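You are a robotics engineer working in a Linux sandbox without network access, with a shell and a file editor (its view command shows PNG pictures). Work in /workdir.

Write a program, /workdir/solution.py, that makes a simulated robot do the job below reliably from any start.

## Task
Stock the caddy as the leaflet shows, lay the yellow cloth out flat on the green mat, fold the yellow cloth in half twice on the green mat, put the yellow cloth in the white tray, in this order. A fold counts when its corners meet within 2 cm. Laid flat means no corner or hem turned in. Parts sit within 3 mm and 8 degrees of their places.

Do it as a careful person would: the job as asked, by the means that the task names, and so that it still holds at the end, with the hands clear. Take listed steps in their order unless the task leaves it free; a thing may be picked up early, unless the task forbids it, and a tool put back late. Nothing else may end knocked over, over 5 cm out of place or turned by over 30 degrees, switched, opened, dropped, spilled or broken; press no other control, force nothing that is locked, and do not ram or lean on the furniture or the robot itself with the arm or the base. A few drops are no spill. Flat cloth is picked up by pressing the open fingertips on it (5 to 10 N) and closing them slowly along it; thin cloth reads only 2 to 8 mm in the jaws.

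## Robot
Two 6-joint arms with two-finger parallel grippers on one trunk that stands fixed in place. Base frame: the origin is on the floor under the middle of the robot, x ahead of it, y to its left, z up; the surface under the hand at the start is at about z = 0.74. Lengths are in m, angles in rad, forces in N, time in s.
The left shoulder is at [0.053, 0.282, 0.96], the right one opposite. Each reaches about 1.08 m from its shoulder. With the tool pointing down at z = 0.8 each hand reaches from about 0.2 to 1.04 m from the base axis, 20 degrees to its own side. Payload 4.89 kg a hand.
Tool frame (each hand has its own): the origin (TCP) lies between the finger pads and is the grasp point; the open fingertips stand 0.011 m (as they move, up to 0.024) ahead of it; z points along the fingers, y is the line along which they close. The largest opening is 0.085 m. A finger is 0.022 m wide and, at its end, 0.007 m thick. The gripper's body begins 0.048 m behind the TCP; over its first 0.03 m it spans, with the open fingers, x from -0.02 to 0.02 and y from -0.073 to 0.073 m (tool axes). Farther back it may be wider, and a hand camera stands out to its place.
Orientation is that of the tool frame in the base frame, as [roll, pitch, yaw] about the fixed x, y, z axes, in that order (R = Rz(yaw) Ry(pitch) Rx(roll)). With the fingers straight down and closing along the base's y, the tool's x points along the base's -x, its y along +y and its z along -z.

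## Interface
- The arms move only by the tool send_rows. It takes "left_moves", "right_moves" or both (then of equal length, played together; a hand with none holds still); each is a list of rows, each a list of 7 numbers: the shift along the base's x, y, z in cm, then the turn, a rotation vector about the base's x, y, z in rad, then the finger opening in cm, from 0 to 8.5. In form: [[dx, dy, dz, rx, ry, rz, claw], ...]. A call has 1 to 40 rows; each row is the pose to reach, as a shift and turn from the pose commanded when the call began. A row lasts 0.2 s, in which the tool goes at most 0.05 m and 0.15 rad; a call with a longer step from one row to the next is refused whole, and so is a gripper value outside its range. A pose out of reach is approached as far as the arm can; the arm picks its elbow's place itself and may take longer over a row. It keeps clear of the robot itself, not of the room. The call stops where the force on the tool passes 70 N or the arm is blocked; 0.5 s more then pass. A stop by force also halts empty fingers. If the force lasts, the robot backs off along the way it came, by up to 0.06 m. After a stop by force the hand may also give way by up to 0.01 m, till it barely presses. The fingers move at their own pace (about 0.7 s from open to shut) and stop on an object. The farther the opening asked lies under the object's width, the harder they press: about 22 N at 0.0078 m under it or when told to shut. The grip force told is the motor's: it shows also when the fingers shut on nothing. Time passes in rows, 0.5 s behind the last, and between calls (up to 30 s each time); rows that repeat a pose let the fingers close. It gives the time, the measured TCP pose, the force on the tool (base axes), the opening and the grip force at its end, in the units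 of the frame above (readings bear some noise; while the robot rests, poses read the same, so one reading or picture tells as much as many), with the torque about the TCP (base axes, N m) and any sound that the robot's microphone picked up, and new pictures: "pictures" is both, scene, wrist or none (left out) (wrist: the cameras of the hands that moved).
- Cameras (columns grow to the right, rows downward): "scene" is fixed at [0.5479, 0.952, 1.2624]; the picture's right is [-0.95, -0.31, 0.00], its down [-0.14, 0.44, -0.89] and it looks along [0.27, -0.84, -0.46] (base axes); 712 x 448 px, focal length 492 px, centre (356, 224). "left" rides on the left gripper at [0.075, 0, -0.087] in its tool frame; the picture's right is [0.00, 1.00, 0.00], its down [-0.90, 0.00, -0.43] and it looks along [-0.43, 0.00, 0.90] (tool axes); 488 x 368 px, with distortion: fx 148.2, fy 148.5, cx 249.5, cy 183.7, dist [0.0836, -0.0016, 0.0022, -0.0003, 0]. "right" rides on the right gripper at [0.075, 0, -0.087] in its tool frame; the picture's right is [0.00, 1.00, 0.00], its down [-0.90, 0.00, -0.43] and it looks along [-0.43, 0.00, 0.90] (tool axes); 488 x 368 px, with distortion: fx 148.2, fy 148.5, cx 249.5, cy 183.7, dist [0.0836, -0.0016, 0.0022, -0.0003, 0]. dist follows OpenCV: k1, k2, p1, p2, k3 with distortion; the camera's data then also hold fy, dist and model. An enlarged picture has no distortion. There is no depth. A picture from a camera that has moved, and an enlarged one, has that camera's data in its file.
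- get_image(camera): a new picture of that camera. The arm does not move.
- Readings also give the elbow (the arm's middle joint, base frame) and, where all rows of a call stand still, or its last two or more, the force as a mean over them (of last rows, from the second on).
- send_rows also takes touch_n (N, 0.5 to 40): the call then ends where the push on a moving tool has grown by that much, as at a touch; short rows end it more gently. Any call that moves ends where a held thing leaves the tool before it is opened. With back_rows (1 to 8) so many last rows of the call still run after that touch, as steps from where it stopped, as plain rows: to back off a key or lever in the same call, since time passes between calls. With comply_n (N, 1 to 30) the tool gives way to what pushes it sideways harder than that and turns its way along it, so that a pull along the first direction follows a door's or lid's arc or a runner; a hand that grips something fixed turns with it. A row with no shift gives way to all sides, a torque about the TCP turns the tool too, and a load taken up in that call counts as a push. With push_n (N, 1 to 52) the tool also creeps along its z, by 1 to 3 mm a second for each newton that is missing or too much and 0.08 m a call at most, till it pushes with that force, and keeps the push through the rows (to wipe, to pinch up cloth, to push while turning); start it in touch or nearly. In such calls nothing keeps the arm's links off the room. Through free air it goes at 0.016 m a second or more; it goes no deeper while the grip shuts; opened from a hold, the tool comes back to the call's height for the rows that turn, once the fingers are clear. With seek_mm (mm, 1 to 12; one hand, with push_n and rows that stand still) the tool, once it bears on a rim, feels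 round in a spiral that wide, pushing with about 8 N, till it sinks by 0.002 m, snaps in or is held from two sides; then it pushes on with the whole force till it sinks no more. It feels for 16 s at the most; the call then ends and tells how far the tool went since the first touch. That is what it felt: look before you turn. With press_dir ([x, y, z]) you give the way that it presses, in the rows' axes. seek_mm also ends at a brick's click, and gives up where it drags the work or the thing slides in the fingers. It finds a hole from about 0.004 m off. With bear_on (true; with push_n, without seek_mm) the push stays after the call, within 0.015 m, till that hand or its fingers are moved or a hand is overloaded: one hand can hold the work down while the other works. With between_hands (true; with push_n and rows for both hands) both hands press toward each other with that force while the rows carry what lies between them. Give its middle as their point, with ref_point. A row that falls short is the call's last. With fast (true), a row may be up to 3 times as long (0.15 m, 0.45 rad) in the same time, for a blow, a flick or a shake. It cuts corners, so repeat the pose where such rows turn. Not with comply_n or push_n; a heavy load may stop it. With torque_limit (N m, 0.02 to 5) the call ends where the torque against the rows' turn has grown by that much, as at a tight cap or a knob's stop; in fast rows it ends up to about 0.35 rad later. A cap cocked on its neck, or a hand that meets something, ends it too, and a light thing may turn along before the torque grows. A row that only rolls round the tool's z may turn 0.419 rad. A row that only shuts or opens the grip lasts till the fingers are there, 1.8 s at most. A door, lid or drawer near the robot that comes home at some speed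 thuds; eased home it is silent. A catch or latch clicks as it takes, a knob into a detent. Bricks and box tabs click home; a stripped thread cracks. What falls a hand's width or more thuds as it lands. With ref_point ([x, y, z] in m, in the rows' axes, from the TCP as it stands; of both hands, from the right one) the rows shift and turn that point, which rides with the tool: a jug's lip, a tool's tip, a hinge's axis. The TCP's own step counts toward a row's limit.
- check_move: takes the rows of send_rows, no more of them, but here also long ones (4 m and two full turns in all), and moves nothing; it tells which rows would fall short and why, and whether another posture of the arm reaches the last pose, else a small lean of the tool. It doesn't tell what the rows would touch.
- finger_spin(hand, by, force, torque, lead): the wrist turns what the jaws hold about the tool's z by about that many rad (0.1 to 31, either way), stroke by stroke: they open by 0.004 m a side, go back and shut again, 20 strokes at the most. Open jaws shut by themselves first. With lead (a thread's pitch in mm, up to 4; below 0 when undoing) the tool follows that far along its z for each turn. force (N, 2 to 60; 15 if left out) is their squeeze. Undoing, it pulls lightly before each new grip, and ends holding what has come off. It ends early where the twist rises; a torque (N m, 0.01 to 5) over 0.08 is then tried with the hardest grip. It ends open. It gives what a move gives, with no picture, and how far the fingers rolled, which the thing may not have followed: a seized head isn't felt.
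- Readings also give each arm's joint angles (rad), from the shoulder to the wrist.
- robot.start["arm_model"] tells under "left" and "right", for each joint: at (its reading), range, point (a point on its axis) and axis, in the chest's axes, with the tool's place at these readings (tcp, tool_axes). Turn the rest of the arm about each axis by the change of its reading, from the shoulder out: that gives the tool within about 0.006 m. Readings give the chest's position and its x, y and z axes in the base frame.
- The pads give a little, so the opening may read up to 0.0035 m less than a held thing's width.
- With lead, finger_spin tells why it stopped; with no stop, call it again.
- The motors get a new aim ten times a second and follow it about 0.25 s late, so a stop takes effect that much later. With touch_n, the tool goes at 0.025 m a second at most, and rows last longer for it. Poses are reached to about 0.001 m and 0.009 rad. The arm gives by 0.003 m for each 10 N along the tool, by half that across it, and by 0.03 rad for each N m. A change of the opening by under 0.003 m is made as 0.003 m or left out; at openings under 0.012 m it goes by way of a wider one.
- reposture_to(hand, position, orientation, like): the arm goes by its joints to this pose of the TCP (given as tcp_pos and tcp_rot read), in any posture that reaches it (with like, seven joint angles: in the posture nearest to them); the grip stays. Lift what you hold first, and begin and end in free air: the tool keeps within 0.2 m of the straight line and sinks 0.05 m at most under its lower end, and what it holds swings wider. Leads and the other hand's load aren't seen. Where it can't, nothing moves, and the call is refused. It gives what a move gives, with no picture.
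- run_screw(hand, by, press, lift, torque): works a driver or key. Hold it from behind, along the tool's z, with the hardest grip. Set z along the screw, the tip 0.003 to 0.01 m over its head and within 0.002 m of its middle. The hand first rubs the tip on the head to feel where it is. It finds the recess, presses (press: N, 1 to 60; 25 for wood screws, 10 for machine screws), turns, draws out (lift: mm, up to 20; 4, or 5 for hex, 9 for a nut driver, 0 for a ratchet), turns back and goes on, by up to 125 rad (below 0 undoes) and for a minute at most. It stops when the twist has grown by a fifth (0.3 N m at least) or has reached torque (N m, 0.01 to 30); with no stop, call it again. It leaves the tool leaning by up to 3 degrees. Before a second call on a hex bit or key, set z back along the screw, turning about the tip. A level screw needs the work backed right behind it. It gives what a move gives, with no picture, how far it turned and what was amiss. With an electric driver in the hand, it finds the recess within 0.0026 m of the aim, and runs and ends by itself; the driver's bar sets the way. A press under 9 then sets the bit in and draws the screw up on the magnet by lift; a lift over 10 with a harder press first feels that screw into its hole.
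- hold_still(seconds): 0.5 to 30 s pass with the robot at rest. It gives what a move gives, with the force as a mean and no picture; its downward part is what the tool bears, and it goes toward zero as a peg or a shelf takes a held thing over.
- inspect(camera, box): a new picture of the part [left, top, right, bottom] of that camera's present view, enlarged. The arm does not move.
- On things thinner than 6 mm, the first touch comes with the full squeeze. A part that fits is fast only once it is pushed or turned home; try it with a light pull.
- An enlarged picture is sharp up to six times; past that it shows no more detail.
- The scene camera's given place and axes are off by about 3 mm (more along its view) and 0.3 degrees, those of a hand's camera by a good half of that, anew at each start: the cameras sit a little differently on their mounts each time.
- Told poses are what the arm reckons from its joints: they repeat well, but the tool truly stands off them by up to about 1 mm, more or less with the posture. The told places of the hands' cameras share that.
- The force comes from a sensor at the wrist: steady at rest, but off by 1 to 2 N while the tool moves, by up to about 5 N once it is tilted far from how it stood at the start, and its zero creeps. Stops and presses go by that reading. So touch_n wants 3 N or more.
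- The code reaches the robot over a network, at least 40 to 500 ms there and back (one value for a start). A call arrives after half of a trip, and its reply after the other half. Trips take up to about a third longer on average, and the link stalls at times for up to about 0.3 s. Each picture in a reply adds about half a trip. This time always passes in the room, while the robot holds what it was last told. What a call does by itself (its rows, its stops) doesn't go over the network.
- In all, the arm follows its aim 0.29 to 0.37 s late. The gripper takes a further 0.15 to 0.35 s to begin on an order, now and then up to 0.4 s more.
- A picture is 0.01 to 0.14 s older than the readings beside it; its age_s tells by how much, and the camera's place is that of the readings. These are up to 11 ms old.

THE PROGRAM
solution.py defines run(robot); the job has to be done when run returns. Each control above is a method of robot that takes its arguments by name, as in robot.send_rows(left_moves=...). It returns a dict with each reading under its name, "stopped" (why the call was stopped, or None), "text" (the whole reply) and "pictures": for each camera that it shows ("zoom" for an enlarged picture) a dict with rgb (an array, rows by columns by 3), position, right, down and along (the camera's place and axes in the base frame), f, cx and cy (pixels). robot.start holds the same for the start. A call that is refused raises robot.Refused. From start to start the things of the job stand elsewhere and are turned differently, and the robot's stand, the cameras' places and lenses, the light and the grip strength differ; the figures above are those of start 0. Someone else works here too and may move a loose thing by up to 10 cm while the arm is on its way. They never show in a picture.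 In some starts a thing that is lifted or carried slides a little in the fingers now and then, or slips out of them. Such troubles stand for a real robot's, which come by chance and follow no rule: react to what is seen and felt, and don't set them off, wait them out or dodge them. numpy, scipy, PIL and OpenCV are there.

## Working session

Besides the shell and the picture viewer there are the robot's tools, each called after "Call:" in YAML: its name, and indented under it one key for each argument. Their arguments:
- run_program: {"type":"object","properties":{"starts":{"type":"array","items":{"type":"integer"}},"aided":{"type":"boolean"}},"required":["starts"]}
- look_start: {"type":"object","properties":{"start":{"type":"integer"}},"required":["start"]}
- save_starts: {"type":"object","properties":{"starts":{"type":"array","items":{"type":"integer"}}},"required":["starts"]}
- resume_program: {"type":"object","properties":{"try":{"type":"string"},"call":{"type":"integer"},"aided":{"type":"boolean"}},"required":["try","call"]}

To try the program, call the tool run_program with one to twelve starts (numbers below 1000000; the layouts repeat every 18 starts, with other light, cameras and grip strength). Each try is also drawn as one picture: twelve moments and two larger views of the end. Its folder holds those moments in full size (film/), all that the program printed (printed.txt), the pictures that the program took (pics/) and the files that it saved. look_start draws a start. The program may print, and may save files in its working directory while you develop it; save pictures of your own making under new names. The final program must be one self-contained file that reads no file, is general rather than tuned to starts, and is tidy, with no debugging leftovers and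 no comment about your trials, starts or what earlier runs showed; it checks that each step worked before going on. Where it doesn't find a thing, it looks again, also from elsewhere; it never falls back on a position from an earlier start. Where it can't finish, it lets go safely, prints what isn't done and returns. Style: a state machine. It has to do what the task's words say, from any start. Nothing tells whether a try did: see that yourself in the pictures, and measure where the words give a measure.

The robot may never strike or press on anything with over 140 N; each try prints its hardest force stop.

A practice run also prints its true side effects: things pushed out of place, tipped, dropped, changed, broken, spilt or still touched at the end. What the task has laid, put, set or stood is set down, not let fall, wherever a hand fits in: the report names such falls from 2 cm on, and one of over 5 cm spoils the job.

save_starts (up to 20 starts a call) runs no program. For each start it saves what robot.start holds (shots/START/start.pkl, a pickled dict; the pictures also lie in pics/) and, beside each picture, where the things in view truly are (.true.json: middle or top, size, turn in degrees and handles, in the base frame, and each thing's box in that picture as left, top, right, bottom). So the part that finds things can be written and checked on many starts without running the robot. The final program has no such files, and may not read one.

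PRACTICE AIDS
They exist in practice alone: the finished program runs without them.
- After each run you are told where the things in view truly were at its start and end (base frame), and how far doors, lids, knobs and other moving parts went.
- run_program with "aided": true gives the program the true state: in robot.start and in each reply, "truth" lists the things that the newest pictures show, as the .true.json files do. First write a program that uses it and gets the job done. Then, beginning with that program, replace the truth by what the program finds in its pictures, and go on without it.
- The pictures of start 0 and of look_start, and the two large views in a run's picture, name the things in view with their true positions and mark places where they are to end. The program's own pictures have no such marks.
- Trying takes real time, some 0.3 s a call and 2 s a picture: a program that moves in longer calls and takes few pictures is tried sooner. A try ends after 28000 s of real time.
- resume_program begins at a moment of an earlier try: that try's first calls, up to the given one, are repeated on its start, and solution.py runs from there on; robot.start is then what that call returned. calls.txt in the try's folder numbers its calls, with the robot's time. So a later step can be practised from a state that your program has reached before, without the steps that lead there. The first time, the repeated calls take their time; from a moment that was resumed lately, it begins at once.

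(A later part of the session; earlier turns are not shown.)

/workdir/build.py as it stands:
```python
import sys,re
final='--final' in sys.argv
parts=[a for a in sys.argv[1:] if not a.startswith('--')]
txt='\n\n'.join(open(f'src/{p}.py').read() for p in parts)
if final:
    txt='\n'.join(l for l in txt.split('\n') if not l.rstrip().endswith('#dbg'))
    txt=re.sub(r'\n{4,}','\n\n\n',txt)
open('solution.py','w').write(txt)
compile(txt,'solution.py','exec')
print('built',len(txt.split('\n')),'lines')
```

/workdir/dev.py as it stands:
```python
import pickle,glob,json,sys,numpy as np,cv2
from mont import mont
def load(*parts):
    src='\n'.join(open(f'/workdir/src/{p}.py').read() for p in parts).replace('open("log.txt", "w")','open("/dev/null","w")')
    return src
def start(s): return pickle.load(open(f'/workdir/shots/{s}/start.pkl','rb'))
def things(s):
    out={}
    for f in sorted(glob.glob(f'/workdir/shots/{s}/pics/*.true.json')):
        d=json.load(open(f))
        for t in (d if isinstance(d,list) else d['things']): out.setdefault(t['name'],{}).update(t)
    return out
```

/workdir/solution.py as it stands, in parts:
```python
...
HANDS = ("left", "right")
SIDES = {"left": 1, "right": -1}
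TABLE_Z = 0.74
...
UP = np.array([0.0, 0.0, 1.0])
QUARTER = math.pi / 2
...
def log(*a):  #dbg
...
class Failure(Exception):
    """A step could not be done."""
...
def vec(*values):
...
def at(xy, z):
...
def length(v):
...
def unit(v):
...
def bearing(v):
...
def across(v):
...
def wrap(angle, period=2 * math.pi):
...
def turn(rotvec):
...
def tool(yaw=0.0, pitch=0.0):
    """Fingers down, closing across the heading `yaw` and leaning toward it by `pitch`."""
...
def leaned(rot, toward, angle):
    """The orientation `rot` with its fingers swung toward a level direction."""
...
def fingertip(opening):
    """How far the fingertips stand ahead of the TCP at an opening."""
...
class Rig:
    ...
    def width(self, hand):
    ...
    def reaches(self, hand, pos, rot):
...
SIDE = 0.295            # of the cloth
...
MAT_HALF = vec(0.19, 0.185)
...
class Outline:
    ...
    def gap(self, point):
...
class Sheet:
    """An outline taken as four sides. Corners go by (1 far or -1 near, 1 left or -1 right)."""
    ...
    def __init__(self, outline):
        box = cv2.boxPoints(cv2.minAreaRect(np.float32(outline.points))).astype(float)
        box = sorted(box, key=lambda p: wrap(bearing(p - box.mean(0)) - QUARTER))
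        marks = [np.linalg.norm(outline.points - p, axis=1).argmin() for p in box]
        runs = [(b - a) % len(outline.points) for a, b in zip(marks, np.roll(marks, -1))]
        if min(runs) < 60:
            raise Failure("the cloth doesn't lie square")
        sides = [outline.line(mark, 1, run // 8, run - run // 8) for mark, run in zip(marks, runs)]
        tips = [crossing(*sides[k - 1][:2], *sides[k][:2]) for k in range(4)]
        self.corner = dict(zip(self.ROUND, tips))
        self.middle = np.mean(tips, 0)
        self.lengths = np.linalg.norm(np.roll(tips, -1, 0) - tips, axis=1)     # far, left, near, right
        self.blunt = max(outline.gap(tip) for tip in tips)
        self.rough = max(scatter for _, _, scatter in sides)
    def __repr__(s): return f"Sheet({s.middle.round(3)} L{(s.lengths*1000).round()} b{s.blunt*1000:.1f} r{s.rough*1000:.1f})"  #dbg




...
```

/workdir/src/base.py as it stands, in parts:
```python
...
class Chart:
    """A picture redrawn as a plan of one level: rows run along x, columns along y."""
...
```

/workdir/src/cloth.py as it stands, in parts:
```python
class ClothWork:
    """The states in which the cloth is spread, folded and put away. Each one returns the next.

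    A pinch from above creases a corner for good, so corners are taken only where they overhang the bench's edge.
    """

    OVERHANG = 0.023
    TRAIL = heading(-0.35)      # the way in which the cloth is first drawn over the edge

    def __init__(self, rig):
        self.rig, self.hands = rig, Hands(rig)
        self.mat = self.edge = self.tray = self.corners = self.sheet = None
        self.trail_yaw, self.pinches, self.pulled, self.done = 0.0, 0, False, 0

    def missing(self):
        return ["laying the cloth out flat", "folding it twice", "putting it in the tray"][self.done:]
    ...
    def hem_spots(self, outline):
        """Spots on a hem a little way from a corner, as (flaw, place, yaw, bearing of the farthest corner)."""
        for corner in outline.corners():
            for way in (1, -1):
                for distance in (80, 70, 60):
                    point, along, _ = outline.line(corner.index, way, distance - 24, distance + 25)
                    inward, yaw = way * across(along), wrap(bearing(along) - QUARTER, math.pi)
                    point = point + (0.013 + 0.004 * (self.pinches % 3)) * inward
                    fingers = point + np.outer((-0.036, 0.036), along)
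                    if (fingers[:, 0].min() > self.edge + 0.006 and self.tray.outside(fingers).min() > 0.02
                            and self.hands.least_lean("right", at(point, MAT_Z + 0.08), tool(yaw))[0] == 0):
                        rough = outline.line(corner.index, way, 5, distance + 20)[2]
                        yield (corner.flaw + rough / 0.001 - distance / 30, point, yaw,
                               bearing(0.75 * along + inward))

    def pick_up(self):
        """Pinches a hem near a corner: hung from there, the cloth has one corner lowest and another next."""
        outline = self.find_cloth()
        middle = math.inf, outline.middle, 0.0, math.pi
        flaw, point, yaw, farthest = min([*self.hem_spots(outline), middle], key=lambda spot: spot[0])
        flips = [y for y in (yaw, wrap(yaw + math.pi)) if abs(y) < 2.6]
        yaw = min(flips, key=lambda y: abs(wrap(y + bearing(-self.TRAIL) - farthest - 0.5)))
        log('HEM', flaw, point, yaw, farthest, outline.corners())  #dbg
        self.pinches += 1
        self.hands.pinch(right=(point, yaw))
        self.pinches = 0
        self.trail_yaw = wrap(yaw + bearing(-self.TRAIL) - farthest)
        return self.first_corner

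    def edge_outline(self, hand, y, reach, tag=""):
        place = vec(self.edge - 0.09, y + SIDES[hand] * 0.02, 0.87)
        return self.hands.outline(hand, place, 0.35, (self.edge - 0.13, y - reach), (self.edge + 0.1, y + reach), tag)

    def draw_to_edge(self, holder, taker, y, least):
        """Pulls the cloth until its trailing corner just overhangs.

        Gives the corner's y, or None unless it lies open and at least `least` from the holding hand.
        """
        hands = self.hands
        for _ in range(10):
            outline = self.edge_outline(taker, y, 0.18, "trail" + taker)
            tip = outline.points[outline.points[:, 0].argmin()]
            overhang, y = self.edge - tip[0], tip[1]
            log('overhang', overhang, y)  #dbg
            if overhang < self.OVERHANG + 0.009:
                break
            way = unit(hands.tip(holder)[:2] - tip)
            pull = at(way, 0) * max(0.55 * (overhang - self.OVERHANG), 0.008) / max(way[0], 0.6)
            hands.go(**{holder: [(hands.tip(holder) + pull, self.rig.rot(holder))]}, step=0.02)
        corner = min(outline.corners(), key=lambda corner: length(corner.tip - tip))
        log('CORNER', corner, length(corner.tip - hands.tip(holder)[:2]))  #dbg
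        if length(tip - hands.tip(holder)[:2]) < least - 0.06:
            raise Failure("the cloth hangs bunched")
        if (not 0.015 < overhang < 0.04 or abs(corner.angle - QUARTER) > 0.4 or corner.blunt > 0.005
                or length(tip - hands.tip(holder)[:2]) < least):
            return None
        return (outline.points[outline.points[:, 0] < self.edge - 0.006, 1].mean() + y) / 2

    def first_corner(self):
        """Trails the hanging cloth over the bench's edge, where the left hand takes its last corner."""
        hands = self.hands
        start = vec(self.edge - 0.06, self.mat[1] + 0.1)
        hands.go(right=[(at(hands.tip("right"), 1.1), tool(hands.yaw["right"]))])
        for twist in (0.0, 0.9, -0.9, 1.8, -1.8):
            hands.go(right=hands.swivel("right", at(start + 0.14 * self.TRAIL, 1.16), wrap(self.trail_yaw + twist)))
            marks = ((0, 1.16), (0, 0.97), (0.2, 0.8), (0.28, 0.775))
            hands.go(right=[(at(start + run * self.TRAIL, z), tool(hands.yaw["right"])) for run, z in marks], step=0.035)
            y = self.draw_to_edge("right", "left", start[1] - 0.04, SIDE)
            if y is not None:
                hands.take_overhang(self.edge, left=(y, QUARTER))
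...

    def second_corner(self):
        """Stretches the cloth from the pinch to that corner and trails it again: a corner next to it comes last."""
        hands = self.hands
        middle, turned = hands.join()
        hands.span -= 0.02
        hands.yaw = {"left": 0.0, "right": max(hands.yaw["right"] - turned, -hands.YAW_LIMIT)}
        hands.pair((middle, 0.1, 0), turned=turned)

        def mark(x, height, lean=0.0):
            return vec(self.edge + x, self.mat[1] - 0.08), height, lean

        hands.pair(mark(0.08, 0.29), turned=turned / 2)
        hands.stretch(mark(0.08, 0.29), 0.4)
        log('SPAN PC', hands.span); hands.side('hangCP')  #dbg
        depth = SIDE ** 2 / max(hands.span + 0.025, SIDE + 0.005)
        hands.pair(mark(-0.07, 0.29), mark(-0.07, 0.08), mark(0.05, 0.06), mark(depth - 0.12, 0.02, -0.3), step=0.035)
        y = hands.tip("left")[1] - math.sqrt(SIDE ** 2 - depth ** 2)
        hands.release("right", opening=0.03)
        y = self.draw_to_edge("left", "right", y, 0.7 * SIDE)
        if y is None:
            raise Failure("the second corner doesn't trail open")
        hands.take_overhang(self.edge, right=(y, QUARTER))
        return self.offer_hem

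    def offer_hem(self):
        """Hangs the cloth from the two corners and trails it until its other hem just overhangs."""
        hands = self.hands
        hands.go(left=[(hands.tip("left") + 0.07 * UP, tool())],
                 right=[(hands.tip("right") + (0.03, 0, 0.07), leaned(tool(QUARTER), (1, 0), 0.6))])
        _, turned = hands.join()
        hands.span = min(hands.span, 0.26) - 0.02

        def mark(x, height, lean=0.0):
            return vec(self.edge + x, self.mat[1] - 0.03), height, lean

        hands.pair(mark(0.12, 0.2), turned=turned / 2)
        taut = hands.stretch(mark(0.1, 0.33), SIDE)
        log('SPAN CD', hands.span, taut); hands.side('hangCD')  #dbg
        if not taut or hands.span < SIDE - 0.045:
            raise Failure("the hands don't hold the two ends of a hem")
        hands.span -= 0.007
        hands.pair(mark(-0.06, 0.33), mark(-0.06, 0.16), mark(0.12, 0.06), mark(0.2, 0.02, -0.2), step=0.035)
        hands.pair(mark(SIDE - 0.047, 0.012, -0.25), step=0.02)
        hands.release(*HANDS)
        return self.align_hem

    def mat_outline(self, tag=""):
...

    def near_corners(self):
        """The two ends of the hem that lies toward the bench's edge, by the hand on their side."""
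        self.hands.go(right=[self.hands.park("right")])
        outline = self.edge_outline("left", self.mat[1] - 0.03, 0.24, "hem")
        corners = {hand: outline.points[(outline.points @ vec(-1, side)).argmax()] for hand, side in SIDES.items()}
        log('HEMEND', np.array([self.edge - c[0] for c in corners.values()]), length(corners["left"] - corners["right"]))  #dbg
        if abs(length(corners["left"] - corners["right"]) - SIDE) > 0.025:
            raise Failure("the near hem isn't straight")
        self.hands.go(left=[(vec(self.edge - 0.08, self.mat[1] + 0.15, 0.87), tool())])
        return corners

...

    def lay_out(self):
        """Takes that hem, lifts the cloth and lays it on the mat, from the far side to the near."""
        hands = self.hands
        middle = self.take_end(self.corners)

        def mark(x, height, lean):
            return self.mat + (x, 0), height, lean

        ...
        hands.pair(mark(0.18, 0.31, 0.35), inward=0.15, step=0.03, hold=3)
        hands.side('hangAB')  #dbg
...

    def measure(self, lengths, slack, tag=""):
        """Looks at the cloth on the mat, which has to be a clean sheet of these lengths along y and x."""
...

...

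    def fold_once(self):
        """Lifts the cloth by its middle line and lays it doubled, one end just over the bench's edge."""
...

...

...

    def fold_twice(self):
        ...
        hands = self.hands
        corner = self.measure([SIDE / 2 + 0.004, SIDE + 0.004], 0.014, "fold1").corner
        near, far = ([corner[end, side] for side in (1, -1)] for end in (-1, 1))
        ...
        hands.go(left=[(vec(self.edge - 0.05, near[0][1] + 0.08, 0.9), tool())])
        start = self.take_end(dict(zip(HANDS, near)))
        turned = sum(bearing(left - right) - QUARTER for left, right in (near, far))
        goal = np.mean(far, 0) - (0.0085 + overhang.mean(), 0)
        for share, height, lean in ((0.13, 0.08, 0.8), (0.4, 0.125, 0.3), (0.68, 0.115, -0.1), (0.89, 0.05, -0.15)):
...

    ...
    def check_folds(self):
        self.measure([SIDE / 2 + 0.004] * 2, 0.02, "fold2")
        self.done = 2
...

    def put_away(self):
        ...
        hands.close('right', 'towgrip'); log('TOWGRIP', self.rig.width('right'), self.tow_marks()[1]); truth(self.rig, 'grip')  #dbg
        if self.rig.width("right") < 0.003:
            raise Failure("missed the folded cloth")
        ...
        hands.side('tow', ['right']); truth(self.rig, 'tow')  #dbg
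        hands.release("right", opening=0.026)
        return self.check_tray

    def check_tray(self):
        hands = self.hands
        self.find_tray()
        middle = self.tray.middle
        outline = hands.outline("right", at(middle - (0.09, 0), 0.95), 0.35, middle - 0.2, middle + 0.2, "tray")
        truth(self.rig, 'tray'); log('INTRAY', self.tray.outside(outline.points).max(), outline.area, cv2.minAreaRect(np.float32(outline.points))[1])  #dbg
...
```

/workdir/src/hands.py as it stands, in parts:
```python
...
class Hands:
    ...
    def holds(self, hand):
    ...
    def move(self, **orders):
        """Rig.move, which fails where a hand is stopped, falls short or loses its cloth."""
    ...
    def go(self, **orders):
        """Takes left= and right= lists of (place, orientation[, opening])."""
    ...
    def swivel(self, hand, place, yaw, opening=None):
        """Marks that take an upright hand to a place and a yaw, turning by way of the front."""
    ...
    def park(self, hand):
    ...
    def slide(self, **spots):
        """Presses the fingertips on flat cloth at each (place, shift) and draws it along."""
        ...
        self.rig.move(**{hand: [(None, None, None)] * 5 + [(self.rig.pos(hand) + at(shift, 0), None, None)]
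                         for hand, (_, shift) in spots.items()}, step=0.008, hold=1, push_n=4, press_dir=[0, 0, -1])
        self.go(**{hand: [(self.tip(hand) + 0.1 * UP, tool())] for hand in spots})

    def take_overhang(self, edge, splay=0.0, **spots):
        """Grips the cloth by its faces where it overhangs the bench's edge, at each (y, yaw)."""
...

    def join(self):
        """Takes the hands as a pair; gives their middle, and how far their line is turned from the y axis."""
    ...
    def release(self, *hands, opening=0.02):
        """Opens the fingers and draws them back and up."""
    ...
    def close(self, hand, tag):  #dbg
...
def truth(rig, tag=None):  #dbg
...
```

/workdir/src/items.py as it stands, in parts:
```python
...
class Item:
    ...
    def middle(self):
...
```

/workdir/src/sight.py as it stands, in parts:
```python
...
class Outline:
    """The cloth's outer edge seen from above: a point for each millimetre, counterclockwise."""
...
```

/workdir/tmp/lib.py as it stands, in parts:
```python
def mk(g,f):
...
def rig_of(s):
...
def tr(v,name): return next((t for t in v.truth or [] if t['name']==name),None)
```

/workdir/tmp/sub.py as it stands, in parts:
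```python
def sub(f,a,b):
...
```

View /workdir/tmp/m.png

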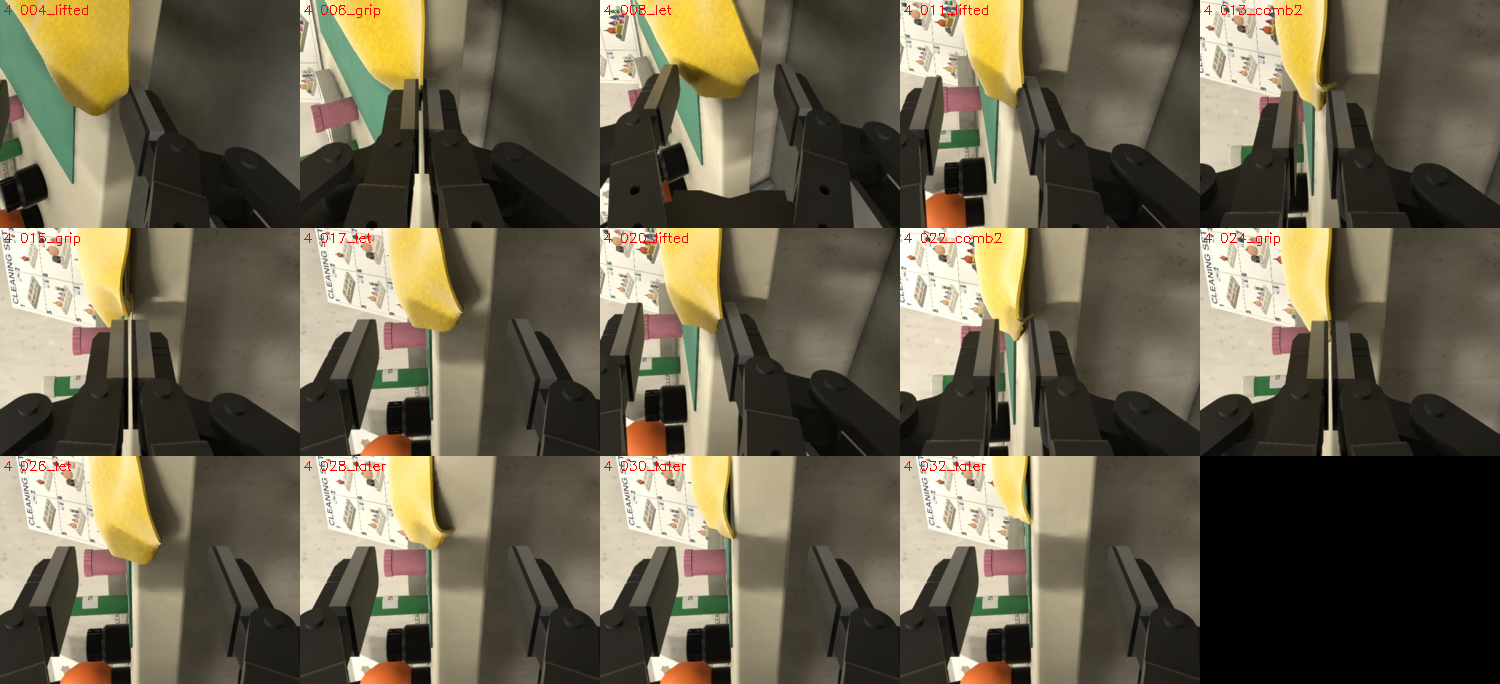

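```bash
cd /workdir && cat tmp/sub.py
cat > tmp/e1.py <<'E'
import sys; sys.path.insert(0,'tmp')
from sub import sub
s=open('src/hands.py').read()
a=s.index("    def take_overhang("); b=s.index("    def join(")
s=s[:a]+'''    def take_overhang(self, edge, splay=0.0, comb=0.0, **spots):
        """Grips the cloth by its faces where it overhangs the bench's edge, at each (y, yaw).

        The jaws draw back by `comb` as they close, which straightens a curled tip.
        """
        def orientation(hand, lean):
            return turn(-SIDES[hand] * splay * UP) @ leaned(tool(self.yaw[hand]), (1, 0), lean)

        def pose(hand, lean, gap, z, opening):
            rot = orientation(hand, lean)
            lower_tip = vec(edge - 0.005 - gap - 0.011 * splay, spots[hand][0], z)
            return lower_tip + rot[:, 1] * np.sign(rot[2, 1]) * opening / 2 - rot[:, 2] * fingertip(opening), rot, opening

        def lower_finger(*marks, **options):
            self.move(**{hand: [pose(hand, lean, *mark) for mark in marks] for hand in spots}, **options)

        self.yaw.update({hand: yaw for hand, (_, yaw) in spots.items()})
        lean = next((lean for lean in (1.45, 1.35, 1.25) if len(spots) == 1 and all(
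            self.rig.reaches(hand, *pose(hand, lean, 0.05, 0.69, 0.065)[:2]) for hand in spots)), 1.1)
        self.go(**{hand: [(vec(edge - 0.06, y + SIDES[hand] * 0.2 * splay, 0.82), orientation(hand, 0.7), 0.065)]
                   for hand, (y, _) in spots.items()})
        lower_finger((0.05, 0.75, 0.065), (0.045, 0.698, 0.065), (0, 0.698, 0.065))
        for h in spots: self.close(h, 'under')  #dbg
        lower_finger((0, 0.717, 0.06), (0.45 * comb, 0.732, 0.055), step=0.01, hold=1)
        lower_finger((0.7 * comb, 0.738, 0.03), (0.9 * comb, TABLE_Z, 0.012), hold=1)
        lower_finger((comb, 0.741, 0.0), hold=2)
        for h in spots: self.close(h, 'grip')  #dbg
        lower_finger((0, 0.77, 0.0))
        log('EDGE', {h: self.rig.width(h) for h in spots}, lean, comb)  #dbg
        if not all(self.holds(hand) for hand in spots):
            raise Failure("missed the overhanging cloth")

'''+s[b:]
open('src/hands.py','w').write(s)
sub('hands',"step=0.008, hold=1, push_n=4,","step=0.008, hold=1, push_n=5,")

s=open('src/cloth.py').read()
a=s.index("    def edge_outline("); b=s.index("    def second_corner(")
s=s[:a]+'''    def edge_outline(self, hand, y, reach, tag=""):
        place = vec(self.edge - 0.09, SIDES[hand] * max(SIDES[hand] * y + 0.02, -0.02), 0.87)
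        return self.hands.outline(hand, place, 0.35, (self.edge - 0.13, y - reach), (self.edge + 0.1, y + reach), tag)

    def take_corner(self, holder, taker, y, least):
        """Pulls the cloth until its trailing corner just overhangs, and takes that with the other hand.

        Tells whether it did: the corner has to lie open, and at least `least` from the holding hand.
        """
        hands = self.hands

        def pull(distance):
            way = unit(hands.tip(holder)[:2] - tip)
            goal = hands.tip(holder) + at(way, 0) * distance / max(way[0], 0.6)
            hands.go(**{holder: [(goal, self.rig.rot(holder))]}, step=0.02)

        for _ in range(12):
            outline = self.edge_outline(taker, y, 0.18, "trail" + taker)
            tip = outline.points[outline.points[:, 0].argmin()]
            overhang, y = self.edge - tip[0], tip[1]
            log('overhang', overhang, y)  #dbg
            if overhang < 0.039:
                break
            pull(max(0.45 * (overhang - 0.032), 0.006))
        corner = min(outline.corners(), key=lambda corner: length(corner.tip - tip))
        log('CORNER', corner, length(corner.tip - hands.tip(holder)[:2]))  #dbg
        distance = length(corner.tip - hands.tip(holder)[:2])
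        if distance < least - 0.06:
            raise Failure("the cloth hangs bunched")
        if abs(corner.angle - QUARTER) > 0.45 or corner.blunt > 0.006:
            pull(0.045)         # the bench's edge opens a tip that is turned under
            return False
        y = corner.tip[1]
        if not 0.019 < self.edge - corner.tip[0] < 0.046 or distance < least or SIDES[taker] * y < self.CROSSING[taker]:
            return False
        body = outline.points[outline.points[:, 0] < self.edge - 0.006, 1].mean()
        hands.take_overhang(self.edge, comb=max(overhang - 0.022, 0),
                            **{taker: (y + np.clip(body - y, -0.006, 0.006), QUARTER)})
        return True

    def first_corner(self):
        """Trails the hanging cloth over the bench's edge, where the left hand takes its last corner."""
        hands = self.hands
        start = vec(self.edge - 0.06, 0.1)
        hands.go(right=[(at(hands.tip("right"), 1.1), tool(hands.yaw["right"]))])
        for twist in (0.0, 0.9, -0.9, 1.8, -1.8):
            hands.go(right=hands.swivel("right", at(start + 0.14 * self.TRAIL, 1.16), wrap(self.trail_yaw + twist)))
            marks = ((0, 1.16), (0, 0.97), (0.2, 0.8), (0.27, 0.775))
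            hands.go(right=[(at(start + run * self.TRAIL, z), tool(hands.yaw["right"])) for run, z in marks], step=0.035)
            if self.take_corner("right", "left", start[1] - 0.04, SIDE):
                return self.second_corner
            hands.go(left=[hands.park("left")])
        raise Failure("no corner trails open")

'''+s[b:]
a=s.index("    def near_corners("); b=s.index("    def lay_out(")
s=s[:a]+'''    def find_hem(self):
        """For each hand, a point near its end of the hem that lies toward the bench's edge."""
        self.hands.go(right=[self.hands.park("right")])
        points = self.edge_outline("left", self.mat[1] - 0.03, 0.24, "hem").points
        corners = {hand: points[(points @ vec(-1, side)).argmax()] for hand, side in SIDES.items()}
        if not -0.045 < length(corners["left"] - corners["right"]) - SIDE < 0.02:
            raise Failure("the near hem isn't straight")
        self.hands.go(left=[(vec(self.edge - 0.08, self.mat[1] + 0.15, 0.87), tool())])
        ends = {hand: min(points[abs(points[:, 1] - corners[hand][1] + side * 0.018) < 0.002], key=lambda point: point[0])
                for hand, side in SIDES.items()}
        log('HEMEND', np.array([self.edge - c[0] for c in ends.values()]), length(corners["left"] - corners["right"]))  #dbg
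        return ends

    def align_hem(self):
        """Slides the cloth toward the edge where its hem overhangs too little."""
        for _ in range(4):
            self.hem = self.find_hem()
            overhang = {hand: self.edge - end[0] for hand, end in self.hem.items()}
            if max(overhang.values()) > 0.045:
                break
            if min(overhang.values()) > 0.018:
                return self.lay_out
            along = unit(self.hem["left"] - self.hem["right"])
            self.hands.slide(**{hand: (self.hem[hand] - 0.055 * across(along) - side * 0.015 * along,
                                       vec(min(overhang[hand] - 0.026, 0), 0)) for hand, side in SIDES.items()})
        raise Failure("the hem doesn't overhang as it should")

    def take_end(self, points):
        """Both hands take the overhanging end of the cloth; gives their middle."""
        self.hands.take_overhang(self.edge, 0.15, **{hand: (points[hand][1], -side * QUARTER)
                                                     for hand, side in SIDES.items()})
        return self.hands.join()[0]

'''+s[b:]
open('src/cloth.py','w').write(s)
sub('cloth','''    OVERHANG = 0.023
''','''    CROSSING = {"left": -0.04, "right": -0.14}      # how far to the other side each hand is free to go
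''')
sub('cloth','self.tray = self.corners = self.sheet = None','self.tray = self.hem = self.sheet = self.creased = None')
sub('cloth','''        y = self.draw_to_edge("left", "right", y, 0.7 * SIDE)
        if y is None:
            raise Failure("the second corner doesn't trail open")
        hands.take_overhang(self.edge, right=(y, QUARTER))
''','''        if not self.take_corner("left", "right", y, 0.7 * SIDE):
            raise Failure("the second corner doesn't trail open")
''')
sub('cloth','hands.span < SIDE - 0.045','hands.span < SIDE - 0.06')
sub('cloth','mark(SIDE - 0.047, 0.012','mark(SIDE - 0.044, 0.012')
sub('cloth','self.take_end(self.corners)','self.take_end(self.hem)')
sub('cloth','self.take_end(dict(zip(HANDS, near)))','self.take_end({hand: corner[-1, side] - (0, side * 0.015) for hand, side in SIDES.items()})')
sub('cloth','(0.0085 + overhang.mean(), 0)','(0.0105 + overhang.mean(), 0)')
s=open('src/cloth.py').read()
a=s.index("    def measure("); b=s.index("    def fold_once(")
s=s[:a]+'''    def measure(self, width, depth, tag=""):
        """Looks at the cloth on the mat, which has to be a clean sheet within these limits along y and x."""
        self.sheet = sheet = Sheet(self.mat_outline(tag))
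        truth(self.rig, tag); log('SHEET', sheet)  #dbg
        low, high = np.transpose([width, depth] * 2)
        if np.any(sheet.lengths < low) or np.any(sheet.lengths > high) or sheet.rough > 0.003:
            raise Failure("the cloth doesn't lie as it should")
        return sheet

    def check_flat(self):
        sheet = self.measure((0.28, 0.31), (0.28, 0.31), "flat")
        if np.any(np.abs([*sheet.corner.values()] - self.mat) > MAT_HALF + 0.003):
            raise Failure("the cloth lies partly off the mat")
        if sheet.creased is not None:
            self.creased = sheet.creased
            raise Failure("a corner is turned in")
        self.done = 1
        return self.fold_once

'''+s[b:]
open('src/cloth.py','w').write(s)
sub('cloth','self.measure([SIDE / 2 + 0.004, SIDE + 0.004], 0.014, "fold1")','self.measure((0.137, 0.158), (0.28, 0.312), "fold1")')
sub('cloth','self.measure([SIDE / 2 + 0.004] * 2, 0.02, "fold2")','self.measure((0.137, 0.165), (0.137, 0.157), "fold2")')
sub('cloth','''                        yield (corner.flaw + rough / 0.001 - distance / 30, point, yaw,
                               bearing(0.75 * along + inward))''','''                        away = 0 if self.creased is None else length(corner.tip - self.creased)
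                        yield (corner.flaw + rough / 0.001 - distance / 30 - away / 0.02, point, yaw,
                               bearing(0.75 * along + inward))''')
sub('cloth','''        self.pinches = 0
        self.trail_yaw''','''        self.pinches, self.creased = 0, None
        self.trail_yaw''')
sub('cloth','self.rig.width("right") < 0.003:','self.rig.width("right") < 0.0028:')
sub('cloth','''        hands.release("right", opening=0.026)
''','''        hands.release("right", opening=0.026)
        hands.side('let', ['right']); truth(self.rig, 'let')  #dbg
        ridge, rot = marks[-1] - 0.012 * at(ahead, 0), tool(bearing(across(ahead)))
        hands.go(right=[(ridge + 0.07 * UP, rot, 0.0), (ridge + 0.035 * UP, rot)], hold=1)
        self.rig.move(right=[hands.pose("right", ridge, rot)], touch_n=6)
        hands.side('pat', ['right']); truth(self.rig, 'pat')  #dbg
        hands.go(right=[(ridge + 0.09 * UP, rot)])
''')
sub('sight','''        self.blunt = max(outline.gap(tip) for tip in tips)
''','''        nearest = [min(outline.corners(), key=lambda corner: length(corner.tip - tip)) for tip in tips]
        self.near = nearest  #dbg
        self.creased = next((tip for tip, corner in zip(tips, nearest)
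                             if max(outline.gap(tip) - 0.002, corner.blunt) > 0.0055 or corner.angle > 1.95), None)
''')
sub('sight','b{s.blunt*1000:.1f} r{s.rough*1000:.1f})"  #dbg\n','b{[round(c.blunt*1000,1) for c in s.near]} a{[round(math.degrees(c.angle)) for c in s.near]} r{s.rough*1000:.1f})"  #dbg\n')
E
python3 - < tmp/e1.py; python3 build.py base colour items stock sight hands cloth main; python3 -m pyflakes solution.py 2>/dev/null | head; grep -n "DROP" src/*.py | head
```

```text
def sub(f,a,b):
    f='src/'+f+'.py'; s=open(f).read(); assert s.count(a)==1,(f,a,s.count(a)); open(f,'w').write(s.replace(a,b))
built 1784 lines
src/exp23.py:2:def DROP(job, goal, yaw):
src/exp23.py:8:    log('DROPPED', item.name, t, rig.pos('left'))
src/stock.py:277:        DROP(self, holding(self.CARRY_Z), yaw)  #dbg
src/stock.py:387:def DROP(*a): pass  #dbg
```

```bash
cd /workdir && python3 - <<'E'
import sys; sys.path.insert(0,'tmp')
from sub import sub
sub('main','''def carry_out(job, refusal, patience):
''','''PATIENCE = 12           # failed steps after which a job is given up
PATIENCE = 4  #dbg


def carry_out(job, refusal):
''')
sub('main','failures > patience + 2 or (failures > patience and','failures > PATIENCE + 2 or (failures > PATIENCE and')
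sub('main',', robot.Refused, patience=12)',', robot.Refused)')
sub('exp24',', robot.Refused, patience=2)',', robot.Refused)')
E
cat > tmp/g5.py <<'E'
import dev,pickle,glob,numpy as np,cv2
exec(dev.load('base','colour','sight')); exec(open('tmp/lib.py').read())
for f in sorted(glob.glob('runs/03[27]_start*/z*_flat.pkl')):
    s=int(f.split('start')[1].split('/')[0]); g=rig_of(s); v=mk(g,f); P=np.array(tr(v,'yellow cloth')['own_corners'])
    ch=Chart(v,P[:,:2].min(0)-0.05,P[:,:2].max(0)+0.05,0.743); o=Outline(ch,g.palette['left']); sh=Sheet(o); print(f,sh,sh.creased)
E
python3 - < tmp/g5.py; python3 build.py base colour items stock sight hands cloth main
```

```text
runs/032_start5/z115_flat.pkl Sheet([ 0.866 -0.071] L[296. 295. 298. 298.] b[1.8, 4.5, 1.1, 2.3] a[98, 88, 89, 91] r0.8) None
runs/032_start9/z169_flat.pkl Sheet([0.871 0.029] L[295. 300. 295. 296.] b[2.8, 1.7, 1.5, 1.8] a[89, 93, 93, 89] r0.8) None
runs/037_start14/z119_flat.pkl Sheet([ 0.822 -0.074] L[298. 297. 293. 297.] b[1.8, 3.3, 2.1, 0.9] a[96, 96, 88, 98] r0.5) None
runs/037_start2/z225_flat.pkl Sheet([ 0.819 -0.025] L[278. 302. 303. 294.] b[2.1, 7.2, 1.6, 2.9] a[102, 53, 94, 90] r3.6) [0.97186389 0.10787112]
runs/037_start4/z156_flat.pkl Sheet([ 0.819 -0.069] L[294. 295. 293. 298.] b[2.9, 6.3, 2.1, 1.5] a[91, 92, 90, 95] r0.8) [0.96599018 0.07632134]
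runs/037_start6/z122_flat.pkl Sheet([ 0.869 -0.025] L[295. 297. 295. 297.] b[2.0, 2.5, 1.6, 1.8] a[97, 99, 90, 92] r1.0) None
runs/037_start7/z224_flat.pkl Sheet([ 0.867 -0.023] L[299. 297. 295. 295.] b[2.2, 1.5, 1.7, 1.8] a[121, 95, 90, 93] r0.5) [ 1.01587822 -0.17072075]
built 1788 lines
```

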